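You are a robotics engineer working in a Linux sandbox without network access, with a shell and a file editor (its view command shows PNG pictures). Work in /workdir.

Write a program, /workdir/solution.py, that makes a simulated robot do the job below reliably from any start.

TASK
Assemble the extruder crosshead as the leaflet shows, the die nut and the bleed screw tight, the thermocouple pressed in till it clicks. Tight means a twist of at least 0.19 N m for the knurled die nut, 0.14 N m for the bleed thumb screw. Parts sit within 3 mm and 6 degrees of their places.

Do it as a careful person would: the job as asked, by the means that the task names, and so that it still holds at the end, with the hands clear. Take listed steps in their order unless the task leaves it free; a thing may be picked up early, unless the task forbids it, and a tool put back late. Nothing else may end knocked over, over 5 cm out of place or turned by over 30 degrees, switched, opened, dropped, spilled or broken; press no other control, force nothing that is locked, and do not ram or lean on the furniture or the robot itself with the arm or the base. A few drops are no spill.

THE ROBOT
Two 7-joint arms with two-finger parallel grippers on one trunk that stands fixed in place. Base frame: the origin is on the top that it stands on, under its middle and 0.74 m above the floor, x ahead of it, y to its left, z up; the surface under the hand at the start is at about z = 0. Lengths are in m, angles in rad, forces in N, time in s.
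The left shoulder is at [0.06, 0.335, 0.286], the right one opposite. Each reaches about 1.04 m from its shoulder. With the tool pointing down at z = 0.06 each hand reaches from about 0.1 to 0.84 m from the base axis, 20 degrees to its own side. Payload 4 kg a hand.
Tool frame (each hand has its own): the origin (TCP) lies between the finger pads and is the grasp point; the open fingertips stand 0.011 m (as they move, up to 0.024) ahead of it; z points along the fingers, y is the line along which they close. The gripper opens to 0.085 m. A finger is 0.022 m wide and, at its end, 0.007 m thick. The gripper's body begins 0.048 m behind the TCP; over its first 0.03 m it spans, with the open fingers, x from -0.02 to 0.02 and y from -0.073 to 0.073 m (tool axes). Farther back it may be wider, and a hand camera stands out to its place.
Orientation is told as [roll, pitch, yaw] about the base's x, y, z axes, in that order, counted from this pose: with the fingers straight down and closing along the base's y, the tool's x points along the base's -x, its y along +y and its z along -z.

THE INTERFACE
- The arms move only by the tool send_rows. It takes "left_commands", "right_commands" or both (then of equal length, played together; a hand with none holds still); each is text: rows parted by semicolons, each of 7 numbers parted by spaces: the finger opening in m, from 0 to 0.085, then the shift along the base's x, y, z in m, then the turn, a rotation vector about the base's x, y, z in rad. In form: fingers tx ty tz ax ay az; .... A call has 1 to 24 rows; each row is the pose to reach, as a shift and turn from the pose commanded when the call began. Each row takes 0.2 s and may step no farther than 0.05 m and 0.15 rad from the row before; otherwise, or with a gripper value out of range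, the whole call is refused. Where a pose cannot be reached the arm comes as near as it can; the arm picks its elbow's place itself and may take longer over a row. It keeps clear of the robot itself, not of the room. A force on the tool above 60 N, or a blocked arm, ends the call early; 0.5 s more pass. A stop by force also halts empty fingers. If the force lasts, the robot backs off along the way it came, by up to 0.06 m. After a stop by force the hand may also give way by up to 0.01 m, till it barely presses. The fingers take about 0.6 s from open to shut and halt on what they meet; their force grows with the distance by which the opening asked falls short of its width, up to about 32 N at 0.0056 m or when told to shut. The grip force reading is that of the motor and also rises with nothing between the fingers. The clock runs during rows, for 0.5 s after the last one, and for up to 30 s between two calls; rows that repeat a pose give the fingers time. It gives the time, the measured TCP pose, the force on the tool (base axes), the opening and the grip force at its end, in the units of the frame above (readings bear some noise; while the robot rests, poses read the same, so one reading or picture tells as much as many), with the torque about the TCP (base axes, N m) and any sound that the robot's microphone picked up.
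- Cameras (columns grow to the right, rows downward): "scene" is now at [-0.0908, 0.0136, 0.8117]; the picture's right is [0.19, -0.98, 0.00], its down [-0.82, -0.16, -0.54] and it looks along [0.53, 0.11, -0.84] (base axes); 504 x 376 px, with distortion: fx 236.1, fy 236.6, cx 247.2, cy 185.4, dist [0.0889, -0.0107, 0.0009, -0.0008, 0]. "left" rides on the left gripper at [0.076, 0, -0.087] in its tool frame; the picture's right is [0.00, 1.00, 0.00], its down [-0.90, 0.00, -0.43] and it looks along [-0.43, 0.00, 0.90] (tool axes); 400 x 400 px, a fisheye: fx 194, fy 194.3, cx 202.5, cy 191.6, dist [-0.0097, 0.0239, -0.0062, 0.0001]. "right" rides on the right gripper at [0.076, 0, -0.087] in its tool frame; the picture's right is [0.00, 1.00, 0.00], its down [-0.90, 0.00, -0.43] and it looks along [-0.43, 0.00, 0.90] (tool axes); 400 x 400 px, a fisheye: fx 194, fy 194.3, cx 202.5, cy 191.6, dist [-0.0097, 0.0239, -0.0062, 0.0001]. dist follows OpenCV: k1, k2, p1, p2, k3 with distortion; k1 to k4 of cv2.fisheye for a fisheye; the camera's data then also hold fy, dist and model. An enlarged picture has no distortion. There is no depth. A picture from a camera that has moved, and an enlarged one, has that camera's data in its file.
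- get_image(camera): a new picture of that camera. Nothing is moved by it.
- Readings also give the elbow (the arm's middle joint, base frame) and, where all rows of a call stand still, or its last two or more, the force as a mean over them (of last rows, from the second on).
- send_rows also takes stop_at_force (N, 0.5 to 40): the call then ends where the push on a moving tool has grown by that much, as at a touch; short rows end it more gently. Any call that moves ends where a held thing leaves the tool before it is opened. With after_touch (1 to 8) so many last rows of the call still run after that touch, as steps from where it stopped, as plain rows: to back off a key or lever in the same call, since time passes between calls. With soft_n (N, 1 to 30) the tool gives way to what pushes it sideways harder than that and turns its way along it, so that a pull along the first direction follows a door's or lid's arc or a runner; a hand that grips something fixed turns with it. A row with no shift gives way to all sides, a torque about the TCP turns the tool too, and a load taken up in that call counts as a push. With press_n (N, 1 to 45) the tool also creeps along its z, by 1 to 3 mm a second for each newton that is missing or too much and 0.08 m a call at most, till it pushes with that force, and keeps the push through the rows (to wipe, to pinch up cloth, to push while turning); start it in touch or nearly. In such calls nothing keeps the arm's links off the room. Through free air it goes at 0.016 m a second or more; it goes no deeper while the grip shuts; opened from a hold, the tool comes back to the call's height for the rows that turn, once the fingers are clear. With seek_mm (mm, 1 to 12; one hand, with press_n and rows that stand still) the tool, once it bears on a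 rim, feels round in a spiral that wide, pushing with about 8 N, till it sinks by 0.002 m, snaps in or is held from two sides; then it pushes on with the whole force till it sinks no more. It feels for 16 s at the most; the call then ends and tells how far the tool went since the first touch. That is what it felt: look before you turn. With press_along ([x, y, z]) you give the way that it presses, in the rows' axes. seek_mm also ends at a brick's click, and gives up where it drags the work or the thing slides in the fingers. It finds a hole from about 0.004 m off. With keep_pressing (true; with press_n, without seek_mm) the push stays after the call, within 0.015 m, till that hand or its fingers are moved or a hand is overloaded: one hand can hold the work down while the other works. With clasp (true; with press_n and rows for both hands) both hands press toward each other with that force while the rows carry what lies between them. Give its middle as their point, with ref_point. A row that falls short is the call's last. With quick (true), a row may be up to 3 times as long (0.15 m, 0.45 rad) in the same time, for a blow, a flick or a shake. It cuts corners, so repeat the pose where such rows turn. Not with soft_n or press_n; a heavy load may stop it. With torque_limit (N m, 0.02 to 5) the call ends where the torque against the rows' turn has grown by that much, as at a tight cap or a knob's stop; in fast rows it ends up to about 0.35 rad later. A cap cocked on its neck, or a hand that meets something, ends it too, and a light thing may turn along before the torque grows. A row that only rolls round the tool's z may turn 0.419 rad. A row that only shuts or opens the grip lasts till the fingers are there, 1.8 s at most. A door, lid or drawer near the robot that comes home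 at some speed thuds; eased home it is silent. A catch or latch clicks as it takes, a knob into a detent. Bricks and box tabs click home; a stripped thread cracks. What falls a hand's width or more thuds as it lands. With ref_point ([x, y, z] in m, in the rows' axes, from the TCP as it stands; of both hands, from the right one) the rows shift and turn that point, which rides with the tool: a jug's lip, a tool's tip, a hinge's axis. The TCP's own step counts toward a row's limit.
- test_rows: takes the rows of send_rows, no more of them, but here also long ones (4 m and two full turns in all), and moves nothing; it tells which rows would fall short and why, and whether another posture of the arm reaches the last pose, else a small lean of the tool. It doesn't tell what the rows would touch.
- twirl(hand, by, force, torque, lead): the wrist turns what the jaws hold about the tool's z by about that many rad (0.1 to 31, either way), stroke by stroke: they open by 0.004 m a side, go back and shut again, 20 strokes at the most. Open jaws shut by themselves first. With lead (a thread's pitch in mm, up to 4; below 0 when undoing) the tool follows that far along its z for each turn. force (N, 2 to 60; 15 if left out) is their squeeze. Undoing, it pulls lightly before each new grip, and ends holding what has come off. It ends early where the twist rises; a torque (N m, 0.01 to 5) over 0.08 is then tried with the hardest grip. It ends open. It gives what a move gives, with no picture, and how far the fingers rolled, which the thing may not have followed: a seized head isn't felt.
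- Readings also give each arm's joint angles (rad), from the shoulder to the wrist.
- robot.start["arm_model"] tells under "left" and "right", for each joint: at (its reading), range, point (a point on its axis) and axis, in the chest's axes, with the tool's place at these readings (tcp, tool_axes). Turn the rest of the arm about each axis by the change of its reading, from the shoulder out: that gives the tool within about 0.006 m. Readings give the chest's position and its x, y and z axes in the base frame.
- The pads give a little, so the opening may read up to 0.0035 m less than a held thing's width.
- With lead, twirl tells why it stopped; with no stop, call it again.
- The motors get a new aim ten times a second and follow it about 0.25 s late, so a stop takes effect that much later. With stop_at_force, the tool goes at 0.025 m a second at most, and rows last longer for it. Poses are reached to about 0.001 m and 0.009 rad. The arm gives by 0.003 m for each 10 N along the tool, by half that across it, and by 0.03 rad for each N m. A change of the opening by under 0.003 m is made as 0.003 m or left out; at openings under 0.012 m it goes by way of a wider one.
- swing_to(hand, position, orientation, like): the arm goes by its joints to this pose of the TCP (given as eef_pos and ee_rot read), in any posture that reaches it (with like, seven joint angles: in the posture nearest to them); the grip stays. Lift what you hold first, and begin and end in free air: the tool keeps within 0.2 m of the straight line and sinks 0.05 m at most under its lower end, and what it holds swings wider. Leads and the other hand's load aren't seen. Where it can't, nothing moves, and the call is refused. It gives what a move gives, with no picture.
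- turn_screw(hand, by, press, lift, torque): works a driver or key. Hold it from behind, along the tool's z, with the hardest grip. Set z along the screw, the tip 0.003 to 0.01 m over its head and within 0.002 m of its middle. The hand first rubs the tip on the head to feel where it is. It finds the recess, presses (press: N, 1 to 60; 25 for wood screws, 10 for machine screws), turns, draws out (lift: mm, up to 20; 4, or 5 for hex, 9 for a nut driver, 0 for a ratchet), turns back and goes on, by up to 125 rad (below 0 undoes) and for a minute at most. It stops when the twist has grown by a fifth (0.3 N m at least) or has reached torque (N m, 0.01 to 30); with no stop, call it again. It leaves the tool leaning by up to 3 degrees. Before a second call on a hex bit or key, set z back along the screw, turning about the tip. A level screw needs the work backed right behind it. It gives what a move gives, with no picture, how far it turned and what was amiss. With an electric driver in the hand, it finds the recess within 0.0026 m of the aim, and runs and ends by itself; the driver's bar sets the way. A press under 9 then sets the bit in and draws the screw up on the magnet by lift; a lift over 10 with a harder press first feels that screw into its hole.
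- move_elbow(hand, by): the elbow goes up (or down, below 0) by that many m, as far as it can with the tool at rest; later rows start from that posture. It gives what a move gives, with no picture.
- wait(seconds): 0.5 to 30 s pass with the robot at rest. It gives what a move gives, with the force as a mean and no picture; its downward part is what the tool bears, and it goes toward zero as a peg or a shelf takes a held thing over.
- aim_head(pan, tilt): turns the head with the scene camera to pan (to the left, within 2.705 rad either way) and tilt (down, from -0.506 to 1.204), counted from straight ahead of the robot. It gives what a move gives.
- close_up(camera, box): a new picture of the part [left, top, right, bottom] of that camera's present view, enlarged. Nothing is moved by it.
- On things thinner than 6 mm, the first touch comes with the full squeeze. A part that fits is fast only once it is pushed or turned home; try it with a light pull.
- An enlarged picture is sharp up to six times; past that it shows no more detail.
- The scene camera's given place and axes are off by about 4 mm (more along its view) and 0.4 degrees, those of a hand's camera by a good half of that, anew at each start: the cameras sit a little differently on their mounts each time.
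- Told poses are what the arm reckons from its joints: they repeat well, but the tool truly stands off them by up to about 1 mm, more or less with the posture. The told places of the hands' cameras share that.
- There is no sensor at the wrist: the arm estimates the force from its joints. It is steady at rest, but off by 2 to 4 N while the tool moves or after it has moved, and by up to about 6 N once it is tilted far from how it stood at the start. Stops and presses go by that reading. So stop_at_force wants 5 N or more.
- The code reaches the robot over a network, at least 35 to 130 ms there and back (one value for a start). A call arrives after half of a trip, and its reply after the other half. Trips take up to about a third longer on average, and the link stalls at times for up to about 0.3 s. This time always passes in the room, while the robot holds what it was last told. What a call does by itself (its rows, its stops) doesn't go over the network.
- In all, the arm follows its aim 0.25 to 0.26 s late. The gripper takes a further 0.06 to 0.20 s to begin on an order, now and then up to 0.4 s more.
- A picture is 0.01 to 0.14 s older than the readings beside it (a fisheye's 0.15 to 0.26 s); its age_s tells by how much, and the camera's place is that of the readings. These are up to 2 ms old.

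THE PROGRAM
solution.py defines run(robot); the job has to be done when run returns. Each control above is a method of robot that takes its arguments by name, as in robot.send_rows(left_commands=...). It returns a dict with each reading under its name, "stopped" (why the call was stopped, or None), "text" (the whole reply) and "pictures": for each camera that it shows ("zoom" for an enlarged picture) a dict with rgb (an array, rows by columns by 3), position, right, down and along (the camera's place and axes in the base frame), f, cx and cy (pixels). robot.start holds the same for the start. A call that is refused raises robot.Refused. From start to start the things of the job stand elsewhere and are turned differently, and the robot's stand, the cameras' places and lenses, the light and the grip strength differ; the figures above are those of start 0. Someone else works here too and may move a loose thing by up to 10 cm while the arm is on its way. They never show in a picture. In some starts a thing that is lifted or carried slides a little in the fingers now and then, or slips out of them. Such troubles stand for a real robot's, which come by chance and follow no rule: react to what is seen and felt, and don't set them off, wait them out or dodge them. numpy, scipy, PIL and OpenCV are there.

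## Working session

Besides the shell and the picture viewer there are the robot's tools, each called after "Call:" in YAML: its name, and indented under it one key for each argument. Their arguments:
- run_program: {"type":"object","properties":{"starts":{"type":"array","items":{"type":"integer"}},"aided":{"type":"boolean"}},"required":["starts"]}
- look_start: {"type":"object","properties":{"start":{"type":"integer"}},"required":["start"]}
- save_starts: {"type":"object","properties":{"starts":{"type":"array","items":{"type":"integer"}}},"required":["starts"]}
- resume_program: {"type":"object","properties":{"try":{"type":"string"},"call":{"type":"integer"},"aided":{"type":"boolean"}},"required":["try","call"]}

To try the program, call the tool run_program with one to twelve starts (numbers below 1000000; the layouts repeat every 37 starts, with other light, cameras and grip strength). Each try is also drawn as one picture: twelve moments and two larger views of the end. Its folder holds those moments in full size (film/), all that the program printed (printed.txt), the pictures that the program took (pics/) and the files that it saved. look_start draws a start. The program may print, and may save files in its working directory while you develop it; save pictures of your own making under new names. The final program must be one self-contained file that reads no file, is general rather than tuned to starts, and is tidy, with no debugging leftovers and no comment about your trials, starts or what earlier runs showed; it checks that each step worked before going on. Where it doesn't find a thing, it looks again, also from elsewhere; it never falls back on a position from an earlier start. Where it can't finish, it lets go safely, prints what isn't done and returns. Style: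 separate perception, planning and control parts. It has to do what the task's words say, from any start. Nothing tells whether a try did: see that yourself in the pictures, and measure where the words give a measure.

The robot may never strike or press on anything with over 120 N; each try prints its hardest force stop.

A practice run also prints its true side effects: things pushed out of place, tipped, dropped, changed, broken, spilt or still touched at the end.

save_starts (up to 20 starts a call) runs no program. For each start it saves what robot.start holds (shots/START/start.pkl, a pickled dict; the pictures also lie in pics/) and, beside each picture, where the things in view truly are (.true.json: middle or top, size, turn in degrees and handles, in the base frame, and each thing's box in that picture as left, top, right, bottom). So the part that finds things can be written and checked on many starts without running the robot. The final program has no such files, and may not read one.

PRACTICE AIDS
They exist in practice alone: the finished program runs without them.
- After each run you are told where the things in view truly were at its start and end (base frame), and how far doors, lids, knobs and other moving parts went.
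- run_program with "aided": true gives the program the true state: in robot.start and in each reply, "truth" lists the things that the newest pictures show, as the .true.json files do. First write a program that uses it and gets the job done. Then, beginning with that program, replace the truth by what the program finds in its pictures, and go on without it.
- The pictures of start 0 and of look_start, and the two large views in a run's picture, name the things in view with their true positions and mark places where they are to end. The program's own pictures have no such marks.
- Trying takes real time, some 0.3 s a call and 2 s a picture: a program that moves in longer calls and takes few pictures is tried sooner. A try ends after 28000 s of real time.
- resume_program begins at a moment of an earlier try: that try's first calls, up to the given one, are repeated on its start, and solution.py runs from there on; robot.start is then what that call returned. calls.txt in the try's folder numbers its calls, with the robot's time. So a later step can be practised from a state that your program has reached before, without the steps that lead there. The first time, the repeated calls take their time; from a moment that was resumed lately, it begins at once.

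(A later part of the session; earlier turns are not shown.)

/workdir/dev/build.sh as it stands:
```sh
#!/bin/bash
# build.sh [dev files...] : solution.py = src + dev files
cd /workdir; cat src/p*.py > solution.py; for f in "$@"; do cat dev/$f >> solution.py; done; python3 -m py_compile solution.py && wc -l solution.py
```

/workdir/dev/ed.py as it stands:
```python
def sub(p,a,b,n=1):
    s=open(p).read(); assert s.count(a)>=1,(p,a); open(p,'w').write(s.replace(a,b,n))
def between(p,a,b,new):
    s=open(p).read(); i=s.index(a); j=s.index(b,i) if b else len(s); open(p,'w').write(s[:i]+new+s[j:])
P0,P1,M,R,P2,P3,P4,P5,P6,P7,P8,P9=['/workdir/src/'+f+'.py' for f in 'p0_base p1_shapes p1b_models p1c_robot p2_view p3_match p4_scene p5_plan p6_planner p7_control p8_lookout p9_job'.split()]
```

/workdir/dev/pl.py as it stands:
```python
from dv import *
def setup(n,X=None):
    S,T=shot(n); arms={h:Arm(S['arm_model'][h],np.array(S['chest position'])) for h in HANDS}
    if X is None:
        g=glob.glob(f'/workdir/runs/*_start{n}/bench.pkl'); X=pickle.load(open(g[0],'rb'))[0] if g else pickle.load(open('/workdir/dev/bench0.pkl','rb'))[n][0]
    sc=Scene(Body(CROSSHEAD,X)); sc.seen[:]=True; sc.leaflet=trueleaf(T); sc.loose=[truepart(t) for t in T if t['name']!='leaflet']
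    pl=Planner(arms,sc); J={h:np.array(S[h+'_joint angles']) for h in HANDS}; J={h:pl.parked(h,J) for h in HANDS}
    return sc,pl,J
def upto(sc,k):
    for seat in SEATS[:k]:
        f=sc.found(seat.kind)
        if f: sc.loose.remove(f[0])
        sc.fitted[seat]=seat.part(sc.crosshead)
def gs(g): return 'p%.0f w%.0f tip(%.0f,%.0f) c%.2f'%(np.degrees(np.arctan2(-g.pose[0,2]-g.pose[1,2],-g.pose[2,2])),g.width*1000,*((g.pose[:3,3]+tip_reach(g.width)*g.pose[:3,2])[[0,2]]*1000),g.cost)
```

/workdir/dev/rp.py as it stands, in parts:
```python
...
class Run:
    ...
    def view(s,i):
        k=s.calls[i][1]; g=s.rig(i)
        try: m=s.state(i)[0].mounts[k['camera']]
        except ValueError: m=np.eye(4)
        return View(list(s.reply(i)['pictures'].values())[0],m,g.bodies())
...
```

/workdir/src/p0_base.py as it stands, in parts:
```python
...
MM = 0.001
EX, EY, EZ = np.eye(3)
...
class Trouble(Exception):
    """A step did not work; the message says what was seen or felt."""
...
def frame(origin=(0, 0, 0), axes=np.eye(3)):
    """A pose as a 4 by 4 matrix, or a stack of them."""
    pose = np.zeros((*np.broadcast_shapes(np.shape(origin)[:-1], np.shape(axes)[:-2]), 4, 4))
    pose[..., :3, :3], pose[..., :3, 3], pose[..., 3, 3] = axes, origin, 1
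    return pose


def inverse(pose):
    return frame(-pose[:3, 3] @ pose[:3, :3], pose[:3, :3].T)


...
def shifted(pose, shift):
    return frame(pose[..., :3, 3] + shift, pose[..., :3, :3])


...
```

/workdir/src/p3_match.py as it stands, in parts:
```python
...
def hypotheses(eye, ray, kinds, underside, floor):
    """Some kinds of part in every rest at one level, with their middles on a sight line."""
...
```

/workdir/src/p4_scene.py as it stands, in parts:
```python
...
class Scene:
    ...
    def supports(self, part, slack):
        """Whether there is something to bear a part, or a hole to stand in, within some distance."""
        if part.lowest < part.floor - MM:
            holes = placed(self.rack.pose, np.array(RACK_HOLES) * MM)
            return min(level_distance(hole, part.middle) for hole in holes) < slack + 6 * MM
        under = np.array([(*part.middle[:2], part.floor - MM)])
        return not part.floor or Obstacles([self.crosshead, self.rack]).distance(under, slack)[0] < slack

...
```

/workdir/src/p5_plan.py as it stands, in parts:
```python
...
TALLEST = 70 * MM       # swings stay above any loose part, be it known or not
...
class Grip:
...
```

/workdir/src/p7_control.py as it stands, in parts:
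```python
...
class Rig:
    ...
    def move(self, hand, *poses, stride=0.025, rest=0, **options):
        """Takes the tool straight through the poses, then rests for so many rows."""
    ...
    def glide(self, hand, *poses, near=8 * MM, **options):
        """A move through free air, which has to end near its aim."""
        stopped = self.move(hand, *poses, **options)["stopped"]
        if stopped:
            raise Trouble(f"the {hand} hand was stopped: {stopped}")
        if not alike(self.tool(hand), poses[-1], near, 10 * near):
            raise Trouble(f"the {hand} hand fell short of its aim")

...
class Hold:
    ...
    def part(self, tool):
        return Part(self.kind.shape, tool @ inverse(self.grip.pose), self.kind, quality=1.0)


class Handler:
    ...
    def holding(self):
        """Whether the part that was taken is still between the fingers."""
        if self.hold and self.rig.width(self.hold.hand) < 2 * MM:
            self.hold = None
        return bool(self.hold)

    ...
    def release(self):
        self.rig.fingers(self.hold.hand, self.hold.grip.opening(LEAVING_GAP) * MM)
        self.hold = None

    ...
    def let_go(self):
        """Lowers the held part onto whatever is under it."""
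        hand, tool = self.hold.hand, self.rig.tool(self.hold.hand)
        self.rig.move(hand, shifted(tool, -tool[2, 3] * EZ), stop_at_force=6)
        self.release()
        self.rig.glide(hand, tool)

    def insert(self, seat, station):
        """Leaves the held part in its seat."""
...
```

```bash
cd /workdir/dev; python3 - <<'E'
from ed import *
between(P7,'    def let_go(self):','    def insert(self','''    def let_go(self):
        """Lowers the held part onto whatever is under it, and leaves it there."""
        rig, hold, tool = self.rig, self.hold, self.rig.tool(self.hold.hand)
        rig.move(hold.hand, shifted(tool, -tool[2, 3] * EZ), stop_at_force=6)
        if hold.part(rig.tool(hold.hand)).lowest < TALLEST:
            self.release()
        rig.glide(hold.hand, tool)
        if self.holding():
            raise Trouble(f"the {hold.kind.name} cannot be put down")

''')
E
cd ..; grep -n "TALLEST\s*=" src/*.py; grep -n "def lowest" -A4 src/*.py; for x in "p4_scene 18" "p4_scene 172" "p5_plan 196" "p6_planner 34"; do set -- $x; sed -n "$(($2-1)),$(($2+1))p" src/$1.py; echo; done
```

```text
src/p5_plan.py:9:TALLEST = 70 * MM       # swings stay above any loose part, be it known or not
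src/p1b_models.py:141:    def lowest(self):
src/p1b_models.py-142-        return self.skin(2 * MM)[:, 2].min()
src/p1b_models.py-143-
src/p1b_models.py-144-    def resembles(self, part, distance):
src/p1b_models.py-145-        """Whether another part is of the same kind, points the same way, and lies within some distance."""
    settled = [settle(view, crosshead, [], 4, 2.5 * MM, 0.03).body.pose for taken in views.values() for view in taken]
    pose = frame(np.median(settled, axis=0)[:3, 3], Rotation.from_matrix(np.array(settled)[:, :3, :3]).mean().as_matrix())


        """The parts of some kinds that could lie on a sight line, the best match first."""
        levels = [[part for part in hypotheses(view.eye, ray, kinds, *np.array(level) * MM) if self.supports(part, 0.02)]
                  for level in self.levels]

                tool = frame(tips + axes @ (0, y[swept].max() - width / 2, -reach), axes)
                group.append(Grip(inverse(part.pose) @ tool, width, 1 + 0.01 * (abs(skew) % 90) + 40 * abs(aside), True))
        groups += [tuple(group)] * bool(group)

        shoulders = away + [(side * bearing, lean, 0) for bearing in (0.7, 0.35, 0, -0.3) for lean in leans]
        choice = np.array([(bearing * arm.axes[0, 2], lean, twist * arm.axes[2, 2], 1 - lean * (not twist), 0, 1.5, roll)
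                           for bearing, lean, twist in shoulders])
```

```bash
cd /workdir/dev; python3 - <<'E'
from ed import *
sub(P4,'''    pose = frame(np.median(settled, axis=0)[:3, 3], Rotation.from_matrix(np.array(settled)[:, :3, :3]).mean().as_matrix())
''','''    axes = Rotation.from_matrix(np.array(settled)[:, :3, :3]).mean().as_matrix()
    pose = frame(np.median(settled, axis=0)[:3, 3], axes)
''')
sub(P4,'''        levels = [[part for part in hypotheses(view.eye, ray, kinds, *np.array(level) * MM) if self.supports(part, 0.02)]
                  for level in self.levels]
''','''        levels = [[part for part in hypotheses(view.eye, ray, kinds, *np.array(level) * MM)
                   if self.supports(part, 0.02)] for level in self.levels]
''')
sub(P5,'''                group.append(Grip(inverse(part.pose) @ tool, width, 1 + 0.01 * (abs(skew) % 90) + 40 * abs(aside), True))
''','''                cost = 1 + 0.01 * (abs(skew) % 90) + 40 * abs(aside)
                group.append(Grip(inverse(part.pose) @ tool, width, cost, True))
''')
sub(P6,'''        choice = np.array([(bearing * arm.axes[0, 2], lean, twist * arm.axes[2, 2], 1 - lean * (not twist), 0, 1.5, roll)
                           for bearing, lean, twist in shoulders])
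''','''        choice = np.array([(bearing * arm.axes[0, 2], lean, twist * arm.axes[2, 2], 1 - lean * (not twist),
                            0, 1.5, roll) for bearing, lean, twist in shoulders])
''')
E
cd ..; awk 'length>120 {print FILENAME": "FNR": "length}' src/*.py; cp -r src src_v6; dev/build.sh; export OMP_NUM_THREADS=1 OPENBLAS_NUM_THREADS=1; cat dev/t8.py; cd dev; time python3 t8.py 12 36 14 35 28 13 21 2>&1 | tail -120
```

```text
2500 solution.py
"""offline planner over layouts, with routes"""
from pl import *
def go(pl,J,hand,goal,load=()):
    """returns (seconds, number of swings) or None"""
    out=''
    for h,g,pts in ((other(hand),pl.parked(other(hand),J),hand_points(85)),(hand,goal,np.vstack([hand_points(30),*load]))):
        if np.abs(g-J[h]).max()<.01: continue
        t=time.time(); r=pl.space(h,J[other(h)]).route(J[h],g,pts); t=time.time()-t
        if not r:
            out+='!NOWAY(%s,%.0fs)'%(h[0],t); sp=pl.space(h,J[other(h)]); q=np.array([J[h],g])
            if os.environ.get('V'): print(h,q.round(2),'other',J[other(h)].round(2),'arm',sp.arm_room(q)*1000,'whole',sp.whole_room(q,pts)*1000,'tcp',sp.arm.forward(q)[0][:,7].round(3),'z',sp.arm.forward(q)[1][:,:,2].round(2))
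        elif t>2 or len(r)>3: out+='{%d,%.0fs}'%(len(r),t)
        J[h]=g
    return out
for n in map(int,sys.argv[1:]):
    sc,pl,J=setup(n); out=[]; t0=time.time(); tot=0
    for seat in SEATS:
        s=''; pl.dead_ends.clear()
        for _ in range(6):
            t=time.time(); leg=None; parts=sorted(sc.found(seat.kind),key=lambda p:level_distance(p.middle,sc.crosshead.middle))
            if not parts: s+='unseen'; break
            for p in parts:
                leg=pl.leg(p,seat,J)
                if leg: break
            if not leg:
                c=pl.clearing(p,seat,J)
                if not c: s+='!NONE(%.0fs sunk%.1f)'%(time.time()-t,sc.sunk(p)*1000); break
                p,leg=c; s+='clear(%s)'%p.kind.name[-4:]
            pit=np.degrees(np.arccos(np.clip(-leg.grip.pose[2,2],-1,1))); tot+=leg.cost
            s+='%s%s%.1f'%(leg.hand[0],'[p%.0f]'%pit if pit>1 else '',leg.cost)+('(%.0fs)'%(time.time()-t) if time.time()-t>4 else '')
            J0=dict(J); x=go(pl,J,leg.hand,leg.pick.joints); s+=x
            if 'NOWAY' in x: pl.dead_ends[leg.hand]+=[J0[leg.hand],leg.pick.joints]; J.update(J0); continue
            sc.loose.remove(p)
            s+=go(pl,J,leg.hand,leg.target.handiest(leg.hand,leg.grip,leg.pick.joints)[0].joints,[local(leg.grip.pose,p.shape.skin(.006))])
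            if leg.target.enclosed: break
            sc.loose.append(leg.target.part); s+='>'
        sc.fitted[seat]=seat.part(sc.crosshead)
        if seat.twist or seat.push:
            try:
                h,st,sk=pl.from_above(sc.fitted[seat],(turning_grip if seat.twist else pushing_grip)(seat.kind),J,STROKES if seat.twist else (0.,)); x=go(pl,J,h,st.joints)+('(stroke %.0f)'%np.degrees(sk) if 0<sk<1.5 else '')
                if st.cost>3 or x: s+='+%s%.1f'%(h[0],st.cost)+x
            except Trouble: s+='+!NONE'
        if re.search(r'[!{>(]|unseen',s): out.append(seat.kind.name.split()[-1][:3]+':'+s)
    print(n,'%.0fs c%.0f'%(time.time()-t0,tot),' '.join(out),flush=True)
12 29s c32 hea:clear(ater)l3.3(15s)>l1.0 the:unseen
36 28s c50 the:l[p45]6.0!NOWAY(l,4s)r[p45]6.7!NOWAY(r,6s)l[p90]1.2>r[p60]5.7{4,0s}
14 28s c40 the:clear(uple)l[p93]2.2(5s)>r[p60]5.3 scr:r[p135]5.0(10s)>r[p60]4.8
35 29s c41 the:r[p45]6.1!NOWAY(r,8s)r[p60]5.5 scr:l[p120]4.9(10s)>r[p60]4.9
28 31s c38 tip:clear( tip)r[p20]4.3(8s)>r2.3
13 16s c25 tip:r[p30]2.8>r2.4
21 8s c20 the:unseen
real	2m50.523s
user	2m47.184s
sys	0m2.084s
```

```bash
cd /workdir; dev/build.sh logx.py; export OMP_NUM_THREADS=1 OPENBLAS_NUM_THREADS=1; cd dev; head -c 1500 fake.py; time python3 fake.py 9 2>&1 | tail -20
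```

```text
2590 solution.py
"""kinematic stand-in for smoke tests: start pictures of a shot, crude renderings"""
from train import *
class Refused(Exception): pass
class Fake:
    Refused=Refused
    def __init__(s,n):
        s.start,T=shot(n); S=s.start; s.arms={h:Arm(S['arm_model'][h],np.array(S['chest position'])) for h in HANDS}
        s.q={h:np.array(S[h+'_joint angles']) for h in HANDS}; s.w={h:.085 for h in HANDS}; s.t=0; s.held=None
        X=pickle.load(open('/workdir/dev/bench0.pkl','rb'))[n][0]
        s.bodies=[Body(CROSSHEAD,X),Body(RACK,X@RACK_PLACE),trueleaf(T),Body(WALL,X)]+[truepart(t) for t in T if t['name']!='leaflet']
    def reply(s,**k):
        r={**dict(time_s=s.t,stopped=None,text='',pictures={}),**k}
        if s.held: s.held[1].pose=s.arms[s.held[0]].tool_pose(s.q[s.held[0]])@s.held[2]
        for h in HANDS:
            P=s.arms[h].tool_pose(s.q[h]); r.update({h+'_eef_pos':P[:3,3],h+'_ee_rot':Rotation.from_matrix(P[:3,:3]@FINGERS_DOWN).as_euler('xyz'),h+'_width':s.w[h],h+'_wrist_force':[0,0,0],h+'_joint angles':s.q[h]})
        return r
    def swing_to(s,hand,like,**k): s.t+=.7+3.2*np.abs(like-s.q[hand]).max(); s.q[hand]=np.array(like); return s.reply()
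    def send_rows(s,left_commands=None,right_commands=None,**k):
        h='left' if left_commands else 'right'; rows=np.array([r.split() for r in (left_commands or right_commands).split(';')],float); P=s.arms[h].tool_pose(s.q[h])
        if k.get('stop_at_force') and s.held and rows[-1,3]<-.005 and (rows[-1]!=rows[-2]).any  #382 497.2 send_rows l  [ 251.8 -157.4  219. ] w62.0 F [0 0 0] q [ 1.19  0.58  0.    1.35 -0.    1.21 -0.67]
  #383 close_up {'camera': 'left', 'box': [133, 108, 272, 246]}
  #384 498.7 swing_to l  [ 252.  -157.5  224.3] w62.0 F [0 0 0] q [0. 0. 0. 0. 0. 0. 0.]
  #385 500.0 send_rows l  [ 252.  -157.5  224.3] w66.0 F [0 0 0] q [ 1.19  0.57  0.    1.34 -0.    1.23 -0.41]
  #386 501.5 send_rows l  [ 251.9 -157.4  156.3] w66.0 F [0 0 0] q [ 1.19  0.64  0.    1.45 -0.    1.05 -0.41]
  #387 close_up {'camera': 'left', 'box': [108, 111, 298, 301]}
  #388 504.6 send_rows l  [ 251.7 -157.3  156. ] w66.0 F [0 0 0] q [ 1.43  0.66  0.41  1.47 -0.28  1.07 -1.76]
  #389 505.3 send_rows l {'stop_at_force': 10} [ 251.7 -157.3  134. ] w66.0 F [0 0 0] q [ 1.43  0.69  0.4   1.49 -0.29  1.02 -1.75]
  #390 505.3 twirl l {'by': 3.141592653589793, 'force': 15, 'torque': 0.3, 'lead': 2} [ 251.7 -157.3  134. ] w70.0 F [0 0 0] q [ 1.43  0.69  0.4   1.49 -0.29  1.02 -1.75]
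  #391 508.8 send_rows l  [ 251.7 -157.3  156. ] w70.0 F [0 0 0] q [ 1.19  0.64  0.    1.45 -0.    1.05 -0.41]
  #392 close_up {'camera': 'left', 'box': [107, 111, 298, 301]}
  #393 511.9 send_rows l  [ 251.7 -157.3  156. ] w70.0 F [0 0 0] q [ 1.43  0.66  0.41  1.47 -0.28  1.07 -1.76]
  #394 512.6 send_rows l {'stop_at_force': 10} [ 251.7 -157.3  134. ] w70.0 F [0 0 0] q [ 1.43  0.69  0.4   1.49 -0.29  1.02 -1.75]
  #395 512.6 twirl l {'by': 3.141592653589793, 'force': 15, 'torque': 0.3, 'lead': 2} [ 251.7 -157.3  134. ] w70.0 F [0 0 0] q [ 1.43  0.69  0.4   1.49 -0.29  1.02 -1.75]
  #396 516.1 send_rows l  [ 251.7 -157.3  156. ] w70.0 F [0 0 0] q [ 1.19  0.64  0.    1.45 -0.    1.05 -0.41]
  #397 close_up {'camera': 'left', 'box': [107, 111, 298, 301]}
  #398 518.0 send_rows l  [ 251.8 -157.4  224.3] w70.0 F [0 0 0] q [ 1.19  0.57  0.    1.34 -0.    1.23 -0.41]
  #399 521.7 swing_to l  [512.4 214.7 444.6] w70.0 F [0 0 0] q [0. 0. 0. 0. 0. 0. 0.]
  #400 525.5 swing_to l  [309.6 538.6 609.6] w70.0 F [0 0 0] q [0. 0. 0. 0. 0. 0. 0.]
cpu 136s mem 225MB
real	2m16.666s
user	2m6.060s
sys	0m10.254s
```

Call:
run_program:
  starts: [86,73,88,72,65,8,9,10,11,16,31,34]
  aided: true

```text
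start 86: the program ran to its end; ended at 2755 s after 1080 calls; force stops 0; side effects: none; picture: runs/015_start86/film.png
truly, at the start (base frame, m): cartridge heater middle [0.133, -0.012, 0.033], turned 58.0 degrees; cartridge heater middle [0.033, -0.085, 0.033], turned -89.0 degrees; cartridge heater middle [0.118, 0.232, 0.033], turned 38.0 degrees; cartridge heater middle [0.235, 0.137, 0.033], turned -2.0 degrees; screen slide middle [0.271, 0.25, 0.032], turned 57.0 degrees; flow cartridge middle [0.218, -0.506, 0.034], turned -74.0 degrees; guide tip middle [0.256, -0.045, 0.02], turned 83.0 degrees; die cup middle [0.018, -0.448, 0.017], turned 79.0 degrees; extrusion die middle [0.156, -0.356, 0.009], turned 66.0 degrees; thrust ring middle [0.028, -0.186, 0.005], turned -148.0 degrees; knurled die nut middle [0.267, -0.145, 0.032], turned 111.0 degrees; bleed thumb screw middle [0.085, -0.018, 0.016], turned -34.0 degrees; leaflet middle [0.426, -0.098, 0.133], turned -91.0 degrees
truly, at the end (base frame, m): cartridge heater middle [0.185, -0.195, 0.059], turned 27.0 degrees; cartridge heater middle [0.115, -0.125, 0.059], turned -73.0 degrees; cartridge heater middle [0.115, -0.195, 0.059], turned 115.0 degrees; cartridge heater middle [0.185, -0.125, 0.059], turned -16.0 degrees; screen slide middle [0.15, -0.056, 0.054], turned 90.0 degrees; flow cartridge middle [0.15, -0.16, 0.06], turned 37.0 degrees; guide tip middle [0.15, -0.16, 0.095], turned 75.0 degrees; die cup middle [0.152, -0.158, 0.103], turned -105.0 degrees; extrusion die middle [0.156, -0.356, 0.009], turned 66.0 degrees; thrust ring middle [0.028, -0.186, 0.005], turned -148.0 degrees; knurled die nut middle [0.267, -0.145, 0.032], turned 111.0 degrees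; yellow thermocouple middle [0.15, -0.092, 0.07], turned -18.0 degrees; bleed thumb screw middle [0.15, -0.242, 0.059], turned 27.0 degrees
#75 Fitting the cartridge heater: the cartridge heater lies otherwise than it seemed from afar.
#94 Fitting the cartridge heater: the cartridge heater does not go in.
#153 Fitting the cartridge heater: the fingers shut to 0.0 mm on the cartridge heater.
#181 Fitting the cartridge heater: the cartridge heater lies otherwise than it seemed from afar.
#251 Fitting the thermocouple: the right arm has no clear way.
#251 Fitting the thermocouple: the right arm has no clear way.
#578 Fitting the die cup: it does not sit in its place.
#756 Fitting the die cup: it is nowhere to be seen.
#911 Fitting the die cup: it is nowhere to be seen.
#1075 Fitting the die cup: it is nowhere to be seen.
#1077 Stopped: the die cup could not be fitted. Not done: die cup, extrusion die, thrust ring, die nut.
cpu 792s mem 390MB

start 73: the program ran to its end; ended at 1155 s after 490 calls; force stops 0; side effects: none; picture: runs/015_start73/film.png
truly, at the start (base frame, m): cartridge heater middle [0.286, -0.024, 0.033], turned -9.0 degrees; cartridge heater middle [0.093, 0.008, 0.033], turned -137.0 degrees; cartridge heater middle [0.128, -0.134, 0.033], turned -51.0 degrees; cartridge heater middle [0.266, 0.25, 0.033], turned 126.0 degrees; screen slide middle [0.278, -0.123, 0.032], turned 59.0 degrees; flow cartridge middle [0.182, -0.453, 0.034], turned -36.0 degrees; guide tip middle [0.277, -0.192, 0.02], turned 7.0 degrees; die cup middle [0.158, -0.541, 0.017], turned -84.0 degrees; extrusion die middle [0.049, -0.608, 0.009], turned 39.0 degrees; thrust ring middle [0.07, -0.226, 0.005], turned -91.0 degrees; knurled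 die nut middle [0.048, -0.502, 0.032], turned 134.0 degrees; yellow thermocouple middle [0.062, -0.141, 0.008], turned 163.0 degrees; bleed thumb screw middle [0.271, 0.124, 0.016], turned -47.0 degrees; leaflet middle [0.461, -0.084, 0.133], turned -85.0 degrees
truly, at the end (base frame, m): cartridge heater middle [0.235, -0.175, 0.059], turned -25.0 degrees; cartridge heater middle [0.165, -0.246, 0.059], turned -107.0 degrees; cartridge heater middle [0.165, -0.175, 0.059], turned -50.0 degrees; cartridge heater middle [0.235, -0.245, 0.059], turned -8.0 degrees; screen slide middle [0.2, -0.106, 0.054], turned 90.0 degrees; flow cartridge middle [0.2, -0.21, 0.06], turned 24.0 degrees; guide tip middle [0.2, -0.21, 0.095], turned -8.0 degrees; extrusion die middle [0.2, -0.21, 0.119], turned 110.0 degrees; thrust ring middle [0.2, -0.209, 0.121], turned -91.0 degrees; knurled die nut middle [0.2, -0.21, 0.101], turned -134.0 degrees; yellow thermocouple middle [0.2, -0.142, 0.07], turned -39.0 degrees; bleed thumb screw middle [0.2, -0.292, 0.059], turned -105.0 degrees
#144 Fitting the thermocouple: the left arm has no clear way.
#146 Fitting the thermocouple: the right arm has no clear way.
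#146 Fitting the thermocouple: the left arm has no clear way.
#360 Fitting the extrusion die: the extrusion die lies otherwise than it seemed from afar.
#370 Fitting the extrusion die: the fingers shut to 0.0 mm on the extrusion die.
cpu 160s mem 213MB

start 88: the program ran to its end; ended at 1322 s after 580 calls; force stops 0; side effects: none; picture: runs/015_start88/film.png
truly, at the start (base frame, m): cartridge heater middle [0.122, 0.005, 0.033], turned -116.0 degrees; cartridge heater middle [0.382, 0.069, 0.033], turned -23.0 degrees; cartridge heater middle [0.036, 0.155, 0.033], turned -1.0 degrees; cartridge heater middle [0.4, 0.106, 0.033], turned 11.0 degrees; screen slide middle [0.386, 0.162, 0.032], turned 146.0 degrees; flow cartridge middle [0.27, -0.206, 0.034], turned 158.0 degrees; guide tip middle [0.325, 0.371, 0.02], turned 127.0 degrees; die cup middle [0.365, -0.111, 0.017], turned 80.0 degrees; extrusion die middle [0.235, -0.434, 0.009], turned -157.0 degrees; thrust ring middle [0.241, -0.503, 0.005], turned 170.0 degrees; knurled die nut middle [0.204, -0.305, 0.032], turned 40.0 degrees; yellow thermocouple middle [0.326, -0.036, 0.008], turned 104.0 degrees; bleed thumb screw middle [0.164, 0.043, 0.016], turned -71.0 degrees; leaflet middle [0.565, -0.059, 0.133], turned -84.0 degrees
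truly, at the end (base frame, m): cartridge heater middle [0.215, -0.025, 0.059], turned -132.0 degrees; cartridge heater middle [0.285, -0.026, 0.059], turned -39.0 degrees; cartridge heater middle [0.285, -0.095, 0.059], turned -61.0 degrees; cartridge heater middle [0.215, -0.095, 0.059], turned -3.0 degrees; screen slide middle [0.25, 0.044, 0.054], turned 90.0 degrees; flow cartridge middle [0.25, -0.06, 0.06], turned 158.0 degrees; guide tip middle [0.25, -0.06, 0.095], turned 58.0 degrees; die cup middle [0.25, -0.06, 0.099], turned 81.0 degrees; extrusion die middle [0.25, -0.06, 0.119], turned -159.0 degrees; thrust ring middle [0.25, -0.06, 0.121], turned -145.0 degrees; knurled die nut middle [0.25, -0.06, 0.101], turned 58.0 degrees; yellow thermocouple middle [0.25, 0.008, 0.07], turned -61.0 degrees; bleed thumb screw middle [0.25, -0.142, 0.059], turned -59.0 degrees
#206 Fitting the thermocouple: it does not sit in its place.
#267 Fitting the bleed screw: the bleed screw lies otherwise than it seemed from afar.
#277 Fitting the bleed screw: the bleed screw is not where it was thought to be.
#283 Fitting the bleed screw: the bleed screw lies otherwise than it seemed from afar.
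cpu 193s mem 226MB

start 72: the program ran to its end; ended at 1076 s after 463 calls; force stops 0; side effects: none; picture: runs/015_start72/film.png
truly, at the start (base frame, m): cartridge heater middle [0.094, 0.074, 0.033], turned -104.0 degrees; cartridge heater middle [0.313, 0.187, 0.033], turned -25.0 degrees; cartridge heater middle [0.298, 0.104, 0.033], turned 176.0 degrees; cartridge heater middle [0.303, 0.141, 0.033], turned -141.0 degrees; screen slide middle [0.24, 0.442, 0.032], turned 17.0 degrees; flow cartridge middle [0.196, -0.247, 0.034], turned -105.0 degrees; guide tip middle [0.313, 0.05, 0.02], turned -107.0 degrees; die cup middle [0.017, -0.116, 0.017], turned 48.0 degrees; extrusion die middle [0.235, -0.143, 0.009], turned -81.0 degrees; thrust ring middle [0.027, -0.24, 0.005], turned 56.0 degrees; knurled die nut middle [0.257, -0.336, 0.032], turned -123.0 degrees; yellow thermocouple middle [0.114, 0.14, 0.008], turned 150.0 degrees; bleed thumb screw middle [0.308, 0.235, 0.016], turned -167.0 degrees; leaflet middle [0.495, 0.082, 0.133], turned -82.0 degrees
truly, at the end (base frame, m): cartridge heater middle [0.165, 0.075, 0.059], turned -120.0 degrees; cartridge heater middle [0.235, 0.005, 0.059], turned -25.0 degrees; cartridge heater middle [0.235, 0.075, 0.059], turned 177.0 degrees; cartridge heater middle [0.165, 0.005, 0.059], turned -126.0 degrees; screen slide middle [0.2, 0.144, 0.054], turned -90.0 degrees; guide tip middle [0.2, 0.04, 0.095], turned -121.0 degrees; extrusion die middle [0.199, 0.04, 0.119], turned -66.0 degrees; thrust ring middle [0.199, 0.04, 0.121], turned 145.0 degrees; knurled die nut middle [0.2, 0.04, 0.101], turned -167.0 degrees; yellow thermocouple middle [0.2, 0.108, 0.07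], turned -30.0 degrees; bleed thumb screw middle [0.2, -0.042, 0.059], turned 75.0 degrees
cpu 150s mem 208MB

start 65: the program ran to its end; ended at 1201 s after 530 calls; force stops 0; side effects: none; picture: runs/015_start65/film.png
truly, at the start (base frame, m): cartridge heater middle [0.303, 0.29, 0.033], turned 73.0 degrees; cartridge heater middle [0.136, 0.266, 0.033], turned -104.0 degrees; cartridge heater middle [0.062, -0.111, 0.033], turned -34.0 degrees; cartridge heater middle [0.038, 0.149, 0.033], turned -61.0 degrees; screen slide middle [0.287, 0.22, 0.032], turned 160.0 degrees; flow cartridge middle [0.277, -0.036, 0.034], turned 117.0 degrees; guide tip middle [0.135, 0.221, 0.02], turned -56.0 degrees; die cup middle [0.35, -0.345, 0.017], turned 34.0 degrees; extrusion die middle [0.297, -0.266, 0.009], turned -103.0 degrees; thrust ring middle [0.351, -0.461, 0.005], turned 57.0 degrees; knurled die nut middle [0.101, -0.434, 0.032], turned -180.0 degrees; yellow thermocouple middle [0.323, 0.104, 0.008], turned 74.0 degrees; bleed thumb screw middle [0.171, 0.153, 0.025], turned -75.0 degrees; leaflet middle [0.483, 0.052, 0.133], turned -98.0 degrees
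truly, at the end (base frame, m): cartridge heater middle [0.235, -0.095, 0.059], turned 28.0 degrees; cartridge heater middle [0.165, -0.095, 0.059], turned -60.0 degrees; cartridge heater middle [0.166, -0.025, 0.059], turned -18.0 degrees; cartridge heater middle [0.235, -0.025, 0.059], turned -91.0 degrees; screen slide middle [0.2, 0.044, 0.054], turned 90.0 degrees; flow cartridge middle [0.2, -0.06, 0.06], turned 103.0 degrees; guide tip middle [0.2, -0.061, 0.095], turned -15.0 degrees; die cup middle [0.2, -0.061, 0.099], turned 93.0 degrees; extrusion die middle [0.201, -0.06, 0.119], turned -103.0 degrees; thrust ring middle [0.201, -0.06, 0.121], turned 117.0 degrees; knurled die nut middle [0.2, -0.06, 0.101], turned -134.0 degrees; yellow thermocouple middle [0.2, 0.008, 0.07], turned -142.0 degrees; bleed thumb screw middle [0.2, -0.142, 0.059], turned -135.0 degrees
#296 Fitting the guide tip: the guide tip lies otherwise than it seemed from afar.
cpu 165s mem 201MB

start 8: the program ran to its end; ended at 1187 s after 522 calls; force stops 0; side effects: none; picture: runs/015_start8/film.png
truly, at the start (base frame, m): cartridge heater middle [0.057, 0.121, 0.033], turned -40.0 degrees; cartridge heater middle [0.141, -0.118, 0.033], turned -18.0 degrees; cartridge heater middle [0.148, -0.004, 0.033], turned 128.0 degrees; cartridge heater middle [0.369, -0.161, 0.033], turned 49.0 degrees; screen slide middle [0.043, 0.183, 0.032], turned 17.0 degrees; flow cartridge middle [0.357, -0.476, 0.034], turned -68.0 degrees; guide tip middle [0.078, 0.009, 0.02], turned 23.0 degrees; die cup middle [0.258, -0.446, 0.017], turned 4.0 degrees; extrusion die middle [0.328, -0.341, 0.009], turned 164.0 degrees; thrust ring middle [0.154, -0.373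, 0.005], turned -55.0 degrees; knurled die nut middle [0.196, -0.594, 0.032], turned 142.0 degrees; yellow thermocouple middle [0.327, 0.041, 0.008], turned -101.0 degrees; bleed thumb screw middle [0.311, 0.279, 0.016], turned -1.0 degrees; leaflet middle [0.554, -0.19, 0.133], turned -98.0 degrees
truly, at the end (base frame, m): cartridge heater middle [0.285, -0.195, 0.059], turned -115.0 degrees; cartridge heater middle [0.215, -0.125, 0.059], turned -18.0 degrees; cartridge heater middle [0.215, -0.195, 0.059], turned -180.0 degrees; cartridge heater middle [0.284, -0.125, 0.059], turned 49.0 degrees; screen slide middle [0.25, -0.056, 0.054], turned -90.0 degrees; flow cartridge middle [0.25, -0.16, 0.06], turned 1.0 degrees; guide tip middle [0.25, -0.16, 0.095], turned -60.0 degrees; die cup middle [0.249, -0.16, 0.099], turned 15.0 degrees; extrusion die middle [0.249, -0.16, 0.119], turned 165.0 degrees; thrust ring middle [0.25, -0.16, 0.121], turned -75.0 degrees; knurled die nut middle [0.25, -0.16, 0.101], turned -98.0 degrees; yellow thermocouple middle [0.25, -0.092, 0.07], turned -151.0 degrees; bleed thumb screw middle [0.25, -0.242, 0.059], turned -151.0 degrees
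#98 Fitting the cartridge heater: the left arm was stopped on its way: stopped (left hand): the held thing left the tool; the commanded pose is now the measured one.
#185 Fitting the thermocouple: the thermocouple is no longer where it was.
#324 Fitting the flow cartridge: the part has slipped out of the fingers.
cpu 149s mem 218MB

start 9: the program ran to its end; ended at 1238 s after 541 calls; force stops 0; side effects: none; picture: runs/015_start9/film.png
truly, at the start (base frame, m): cartridge heater middle [0.373, -0.025, 0.033], turned 146.0 degrees; cartridge heater middle [0.392, 0.026, 0.033], turned 113.0 degrees; cartridge heater middle [0.356, -0.095, 0.033], turned -36.0 degrees; cartridge heater middle [0.184, 0.214, 0.033], turned 42.0 degrees; screen slide middle [0.113, -0.119, 0.032], turned 131.0 degrees; flow cartridge middle [0.164, -0.564, 0.034], turned -24.0 degrees; guide tip middle [0.336, 0.035, 0.02], turned 114.0 degrees; die cup middle [0.301, -0.345, 0.017], turned -63.0 degrees; extrusion die middle [0.115, -0.186, 0.009], turned 35.0 degrees; thrust ring middle [0.312, -0.453, 0.005], turned 71.0 degrees; knurled die nut middle [0.362, -0.205, 0.032], turned 73.0 degrees; yellow thermocouple middle [0.047, -0.127, 0.008], turned 108.0 degrees; bleed thumb screw middle [0.191, 0.287, 0.016], turned -89.0 degrees; leaflet middle [0.551, -0.085, 0.133], turned -93.0 degrees
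truly, at the end (base frame, m): cartridge heater middle [0.284, -0.125, 0.059], turned 132.0 degrees; cartridge heater middle [0.215, -0.195, 0.059], turned 162.0 degrees; cartridge heater middle [0.215, -0.125, 0.059], turned -51.0 degrees; cartridge heater middle [0.285, -0.195, 0.059], turned -3.0 degrees; screen slide middle [0.25, -0.056, 0.054], turned 89.0 degrees; guide tip middle [0.25, -0.161, 0.095], turned 100.0 degrees; die cup middle [0.25, -0.161, 0.099], turned -49.0 degrees; extrusion die middle [0.25, -0.161, 0.119], turned 50.0 degrees; thrust ring middle [0.25, -0.161, 0.121], turned 131.0 degrees; knurled die nut middle [0.25, -0.16, 0.101], turned 59.0 degrees; yellow thermocouple middle [0.25, -0.092, 0.07], turned 105.0 degrees; bleed thumb screw middle [0.25, -0.242, 0.059], turned -30.0 degrees
#97 Fitting the cartridge heater: the part has slipped out of the fingers.
#239 Fitting the bleed screw: the part has slipped out of the fingers.
#406 Fitting the die cup: the die cup is not where it was thought to be.
cpu 209s mem 207MB

start 10: the program ran to its end; ended at 1015 s after 447 calls; force stops 0; side effects: none; picture: runs/015_start10/film.png
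truly, at the start (base frame, m): cartridge heater middle [0.432, 0.326, 0.033], turned -95.0 degrees; cartridge heater middle [0.433, 0.182, 0.033], turned 139.0 degrees; cartridge heater middle [0.327, -0.133, 0.033], turned -94.0 degrees; cartridge heater middle [0.097, 0.158, 0.033], turned -145.0 degrees; screen slide middle [0.359, 0.048, 0.032], turned 143.0 degrees; flow cartridge middle [0.201, -0.253, 0.034], turned -145.0 degrees; guide tip middle [0.364, 0.163, 0.02], turned 85.0 degrees; die cup middle [0.262, -0.257, 0.017], turned 112.0 degrees; extrusion die middle [0.366, -0.006, 0.009], turned 52.0 degrees; thrust ring middle [0.114, -0.233, 0.005], turned -101.0 degrees; knurled die nut middle [0.122, -0.107, 0.032], turned 33.0 degrees; yellow thermocouple middle [0.13, 0.015, 0.008], turned -46.0 degrees; bleed thumb screw middle [0.117, 0.242, 0.016], turned -152.0 degrees; leaflet middle [0.525, -0.063, 0.133], turned -88.0 degrees
truly, at the end (base frame, m): cartridge heater middle [0.285, -0.095, 0.059], turned -140.0 degrees; cartridge heater middle [0.215, -0.095, 0.059], turned 93.0 degrees; cartridge heater middle [0.215, -0.025, 0.059], turned -95.0 degrees; cartridge heater middle [0.285, -0.025, 0.059], turned -161.0 degrees; screen slide middle [0.25, 0.044, 0.054], turned 90.0 degrees; guide tip middle [0.25, -0.06, 0.095], turned 41.0 degrees; extrusion die middle [0.25, -0.06, 0.119], turned 36.0 degrees; thrust ring middle [0.25, -0.06, 0.121], turned -86.0 degrees; knurled die nut middle [0.25, -0.06, 0.101], turned 53.0 degrees; yellow thermocouple middle [0.25, 0.008, 0.07], turned 14.0 degrees; bleed thumb screw middle [0.25, -0.142, 0.059], turned -113.0 degrees
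cpu 125s mem 204MB

start 11: the program ran to its end; ended at 1008 s after 430 calls; force stops 0; side effects: none; picture: runs/015_start11/film.png
truly, at the start (base frame, m): cartridge heater middle [0.11, 0.21, 0.033], turned 114.0 degrees; cartridge heater middle [0.168, -0.089, 0.033], turned 163.0 degrees; cartridge heater middle [0.377, 0.107, 0.033], turned 0.0 degrees; cartridge heater middle [0.037, 0.094, 0.033], turned 174.0 degrees; screen slide middle [0.306, 0.191, 0.032], turned -171.0 degrees; flow cartridge middle [0.257, -0.398, 0.034], turned -101.0 degrees; guide tip middle [0.335, 0.032, 0.02], turned -94.0 degrees; die cup middle [0.358, -0.17, 0.017], turned 127.0 degrees; extrusion die middle [0.123, -0.083, 0.009], turned 167.0 degrees; thrust ring middle [0.135, -0.255, 0.005], turned -140.0 degrees; knurled die nut middle [0.358, -0.029, 0.032], turned 91.0 degrees; yellow thermocouple middle [0.127, 0.026, 0.008], turned 31.0 degrees; bleed thumb screw middle [0.31, 0.261, 0.016], turned -138.0 degrees; leaflet middle [0.562, -0.048, 0.133], turned -96.0 degrees
truly, at the end (base frame, m): cartridge heater middle [0.285, -0.095, 0.059], turned 99.0 degrees; cartridge heater middle [0.215, -0.024, 0.059], turned 163.0 degrees; cartridge heater middle [0.285, -0.025, 0.059], turned -30.0 degrees; cartridge heater middle [0.215, -0.095, 0.059], turned 175.0 degrees; screen slide middle [0.25, 0.044, 0.054], turned -90.0 degrees; flow cartridge middle [0.25, -0.06, 0.06], turned -45.0 degrees; guide tip middle [0.25, -0.06, 0.095], turned -109.0 degrees; die cup middle [0.251, -0.06, 0.099], turned 126.0 degrees; extrusion die middle [0.251, -0.06, 0.119], turned -177.0 degrees; thrust ring middle [0.251, -0.06, 0.121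], turned -125.0 degrees; knurled die nut middle [0.25, -0.06, 0.101], turned 83.0 degrees; yellow thermocouple middle [0.25, 0.008, 0.07], turned -42.0 degrees; bleed thumb screw middle [0.25, -0.142, 0.059], turned -151.0 degrees
#145 Fitting the thermocouple: the thermocouple lies otherwise than it seemed from afar.
cpu 143s mem 192MB

start 16: the program ran to its end; ended at 1608 s after 696 calls; force stops 0; side effects: none; picture: runs/015_start16/film.png
truly, at the start (base frame, m): cartridge heater middle [0.095, -0.074, 0.033], turned 64.0 degrees; cartridge heater middle [0.368, -0.123, 0.033], turned -44.0 degrees; cartridge heater middle [0.102, 0.077, 0.033], turned 1.0 degrees; cartridge heater middle [0.336, -0.202, 0.033], turned -148.0 degrees; screen slide middle [0.385, 0.005, 0.032], turned -32.0 degrees; flow cartridge middle [0.251, -0.366, 0.034], turned 131.0 degrees; guide tip middle [0.456, 0.033, 0.02], turned -99.0 degrees; die cup middle [0.142, -0.152, 0.017], turned 63.0 degrees; extrusion die middle [0.408, -0.347, 0.009], turned 64.0 degrees; thrust ring middle [0.234, -0.478, 0.005], turned 177.0 degrees; knurled die nut middle [0.115, -0.482, 0.032], turned 122.0 degrees; yellow thermocouple middle [0.318, 0.111, 0.008], turned -96.0 degrees; bleed thumb screw middle [0.279, 0.264, 0.016], turned -21.0 degrees; leaflet middle [0.545, -0.254, 0.133], turned -87.0 degrees
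truly, at the end (base frame, m): cartridge heater middle [0.215, -0.195, 0.059], turned 79.0 degrees; cartridge heater middle [0.285, -0.124, 0.059], turned -44.0 degrees; cartridge heater middle [0.285, -0.194, 0.059], turned -44.0 degrees; cartridge heater middle [0.215, -0.126, 0.059], turned -163.0 degrees; screen slide middle [0.25, -0.056, 0.054], turned -90.0 degrees; flow cartridge middle [0.25, -0.16, 0.06], turned 134.0 degrees; guide tip middle [0.25, -0.16, 0.095], turned -129.0 degrees; extrusion die middle [0.25, -0.16, 0.119], turned 124.0 degrees; thrust ring middle [0.251, -0.16, 0.121], turned -108.0 degrees; knurled die nut middle [0.25, -0.16, 0.101], turned 154.0 degrees; yellow thermocouple middle [0.25, -0.092, 0.07], turned -100.0 degrees; bleed thumb screw middle [0.25, -0.242, 0.059], turned 7.0 degrees
#205 Fitting the thermocouple: it does not sit in its place.
#322 Fitting the thermocouple: the thermocouple is not to be seen at its seat.
cpu 268s mem 199MB

start 31: the program ran to its end; ended at 1880 s after 813 calls; force stops 0; side effects: xh ring on the floor; picture: runs/015_start31/film.png
truly, at the start (base frame, m): cartridge heater middle [0.697, -0.058, 0.033], turned -92.0 degrees; cartridge heater middle [0.756, 0.206, 0.033], turned 92.0 degrees; cartridge heater middle [0.943, -0.054, 0.033], turned -78.0 degrees; cartridge heater middle [0.731, 0.16, 0.033], turned -72.0 degrees; screen slide middle [0.575, 0.121, 0.032], turned 104.0 degrees; flow cartridge middle [0.32, -0.047, 0.034], turned -89.0 degrees; guide tip middle [0.789, -0.083, 0.02], turned 41.0 degrees; die cup middle [0.406, -0.07, 0.017], turned 73.0 degrees; extrusion die middle [0.329, 0.133, 0.009], turned -56.0 degrees; thrust ring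 middle [0.129, -0.01, 0.005], turned -166.0 degrees; knurled die nut middle [0.195, -0.136, 0.032], turned -179.0 degrees; yellow thermocouple middle [0.533, -0.059, 0.008], turned -98.0 degrees; bleed thumb screw middle [0.64, -0.024, 0.016], turned -54.0 degrees; leaflet middle [0.538, -0.244, 0.133], turned -171.0 degrees
truly, at the end (base frame, m): cartridge heater middle [0.575, 0.085, 0.059], turned -62.0 degrees; cartridge heater middle [0.504, 0.085, 0.059], turned 76.0 degrees; cartridge heater middle [0.504, 0.014, 0.059], turned 12.0 degrees; cartridge heater middle [0.575, 0.015, 0.059], turned -119.0 degrees; screen slide middle [0.644, 0.05, 0.054], turned -180.0 degrees; flow cartridge middle [0.54, 0.05, 0.06], turned 63.0 degrees; die cup middle [0.541, 0.05, 0.099], turned 75.0 degrees; extrusion die middle [0.541, 0.05, 0.119], turned -60.0 degrees; thrust ring middle [2.178, 2.381, -0.722], turned -135.0 degrees; knurled die nut middle [0.195, -0.136, 0.032], turned -179.0 degrees; yellow thermocouple middle [0.608, 0.05, 0.07], turned -176.0 degrees; bleed thumb screw middle [0.458, 0.05, 0.059], turned -15.0 degrees
#155 Fitting the thermocouple: the right arm was stopped on its way: stopped (right hand): the held thing left the tool; the commanded pose is now the measured one.
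#178 Fitting the thermocouple: the part has slipped out of the fingers.
#202 Fitting the thermocouple: the right arm was stopped on its way: stopped (right hand): the held thing left the tool; the commanded pose is now the measured one.
#250 Fitting the bleed screw: the bleed screw lies otherwise than it seemed from afar.
#370 Fitting the flow cartridge: the left arm was stopped on its way: stopped (left hand): the held thing left the tool; the commanded pose is now the measured one.
#498 Fitting the thrust ring: the left arm was stopped on its way: stopped (left hand): the held thing left the tool; the commanded pose is now the measured one.
#617 Fitting the thrust ring: it is nowhere to be seen.
#707 Fitting the thrust ring: it is nowhere to be seen.
#804 Fitting the thrust ring: it is nowhere to be seen.
#807 Stopped: the thrust ring could not be fitted. Not done: thrust ring, die nut.
cpu 485s mem 416MB

start 34: the program ran to its end; ended at 1086 s after 476 calls; force stops 0; side effects: none; picture: runs/015_start34/film.png
truly, at the start (base frame, m): cartridge heater middle [0.602, 0.271, 0.033], turned -54.0 degrees; cartridge heater middle [0.662, 0.403, 0.033], turned 129.0 degrees; cartridge heater middle [0.45, 0.321, 0.033], turned 94.0 degrees; cartridge heater middle [0.607, 0.335, 0.033], turned -72.0 degrees; screen slide middle [0.453, 0.571, 0.032], turned -27.0 degrees; flow cartridge middle [0.24, -0.15, 0.034], turned -30.0 degrees; guide tip middle [0.42, 0.153, 0.02], turned 48.0 degrees; die cup middle [0.016, 0.109, 0.017], turned 82.0 degrees; extrusion die middle [0.236, 0.071, 0.009], turned 162.0 degrees; thrust ring middle [0.106, 0.081, 0.005], turned -41.0 degrees; knurled die nut middle [0.234, -0.011, 0.032], turned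 -130.0 degrees; yellow thermocouple middle [0.504, 0.251, 0.008], turned 55.0 degrees; bleed thumb screw middle [0.496, 0.47, 0.016], turned 85.0 degrees; leaflet middle [0.584, 0.035, 0.133], turned -141.0 degrees
truly, at the end (base frame, m): cartridge heater middle [0.346, 0.254, 0.059], turned -54.0 degrees; cartridge heater middle [0.297, 0.205, 0.059], turned 99.0 degrees; cartridge heater middle [0.347, 0.156, 0.059], turned 94.0 degrees; cartridge heater middle [0.396, 0.205, 0.059], turned -87.0 degrees; screen slide middle [0.42, 0.279, 0.054], turned -135.0 degrees; flow cartridge middle [0.347, 0.205, 0.06], turned 30.0 degrees; guide tip middle [0.347, 0.205, 0.095], turned 46.0 degrees; die cup middle [0.347, 0.205, 0.099], turned 37.0 degrees; extrusion die middle [0.347, 0.205, 0.119], turned 162.0 degrees; thrust ring middle [0.347, 0.205, 0.121], turned -72.0 degrees; knurled die nut middle [0.346, 0.205, 0.101], turned -130.0 degrees; yellow thermocouple middle [0.395, 0.253, 0.07], turned -90.0 degrees; bleed thumb screw middle [0.289, 0.147, 0.059], turned 57.0 degrees
cpu 148s mem 195MB
```

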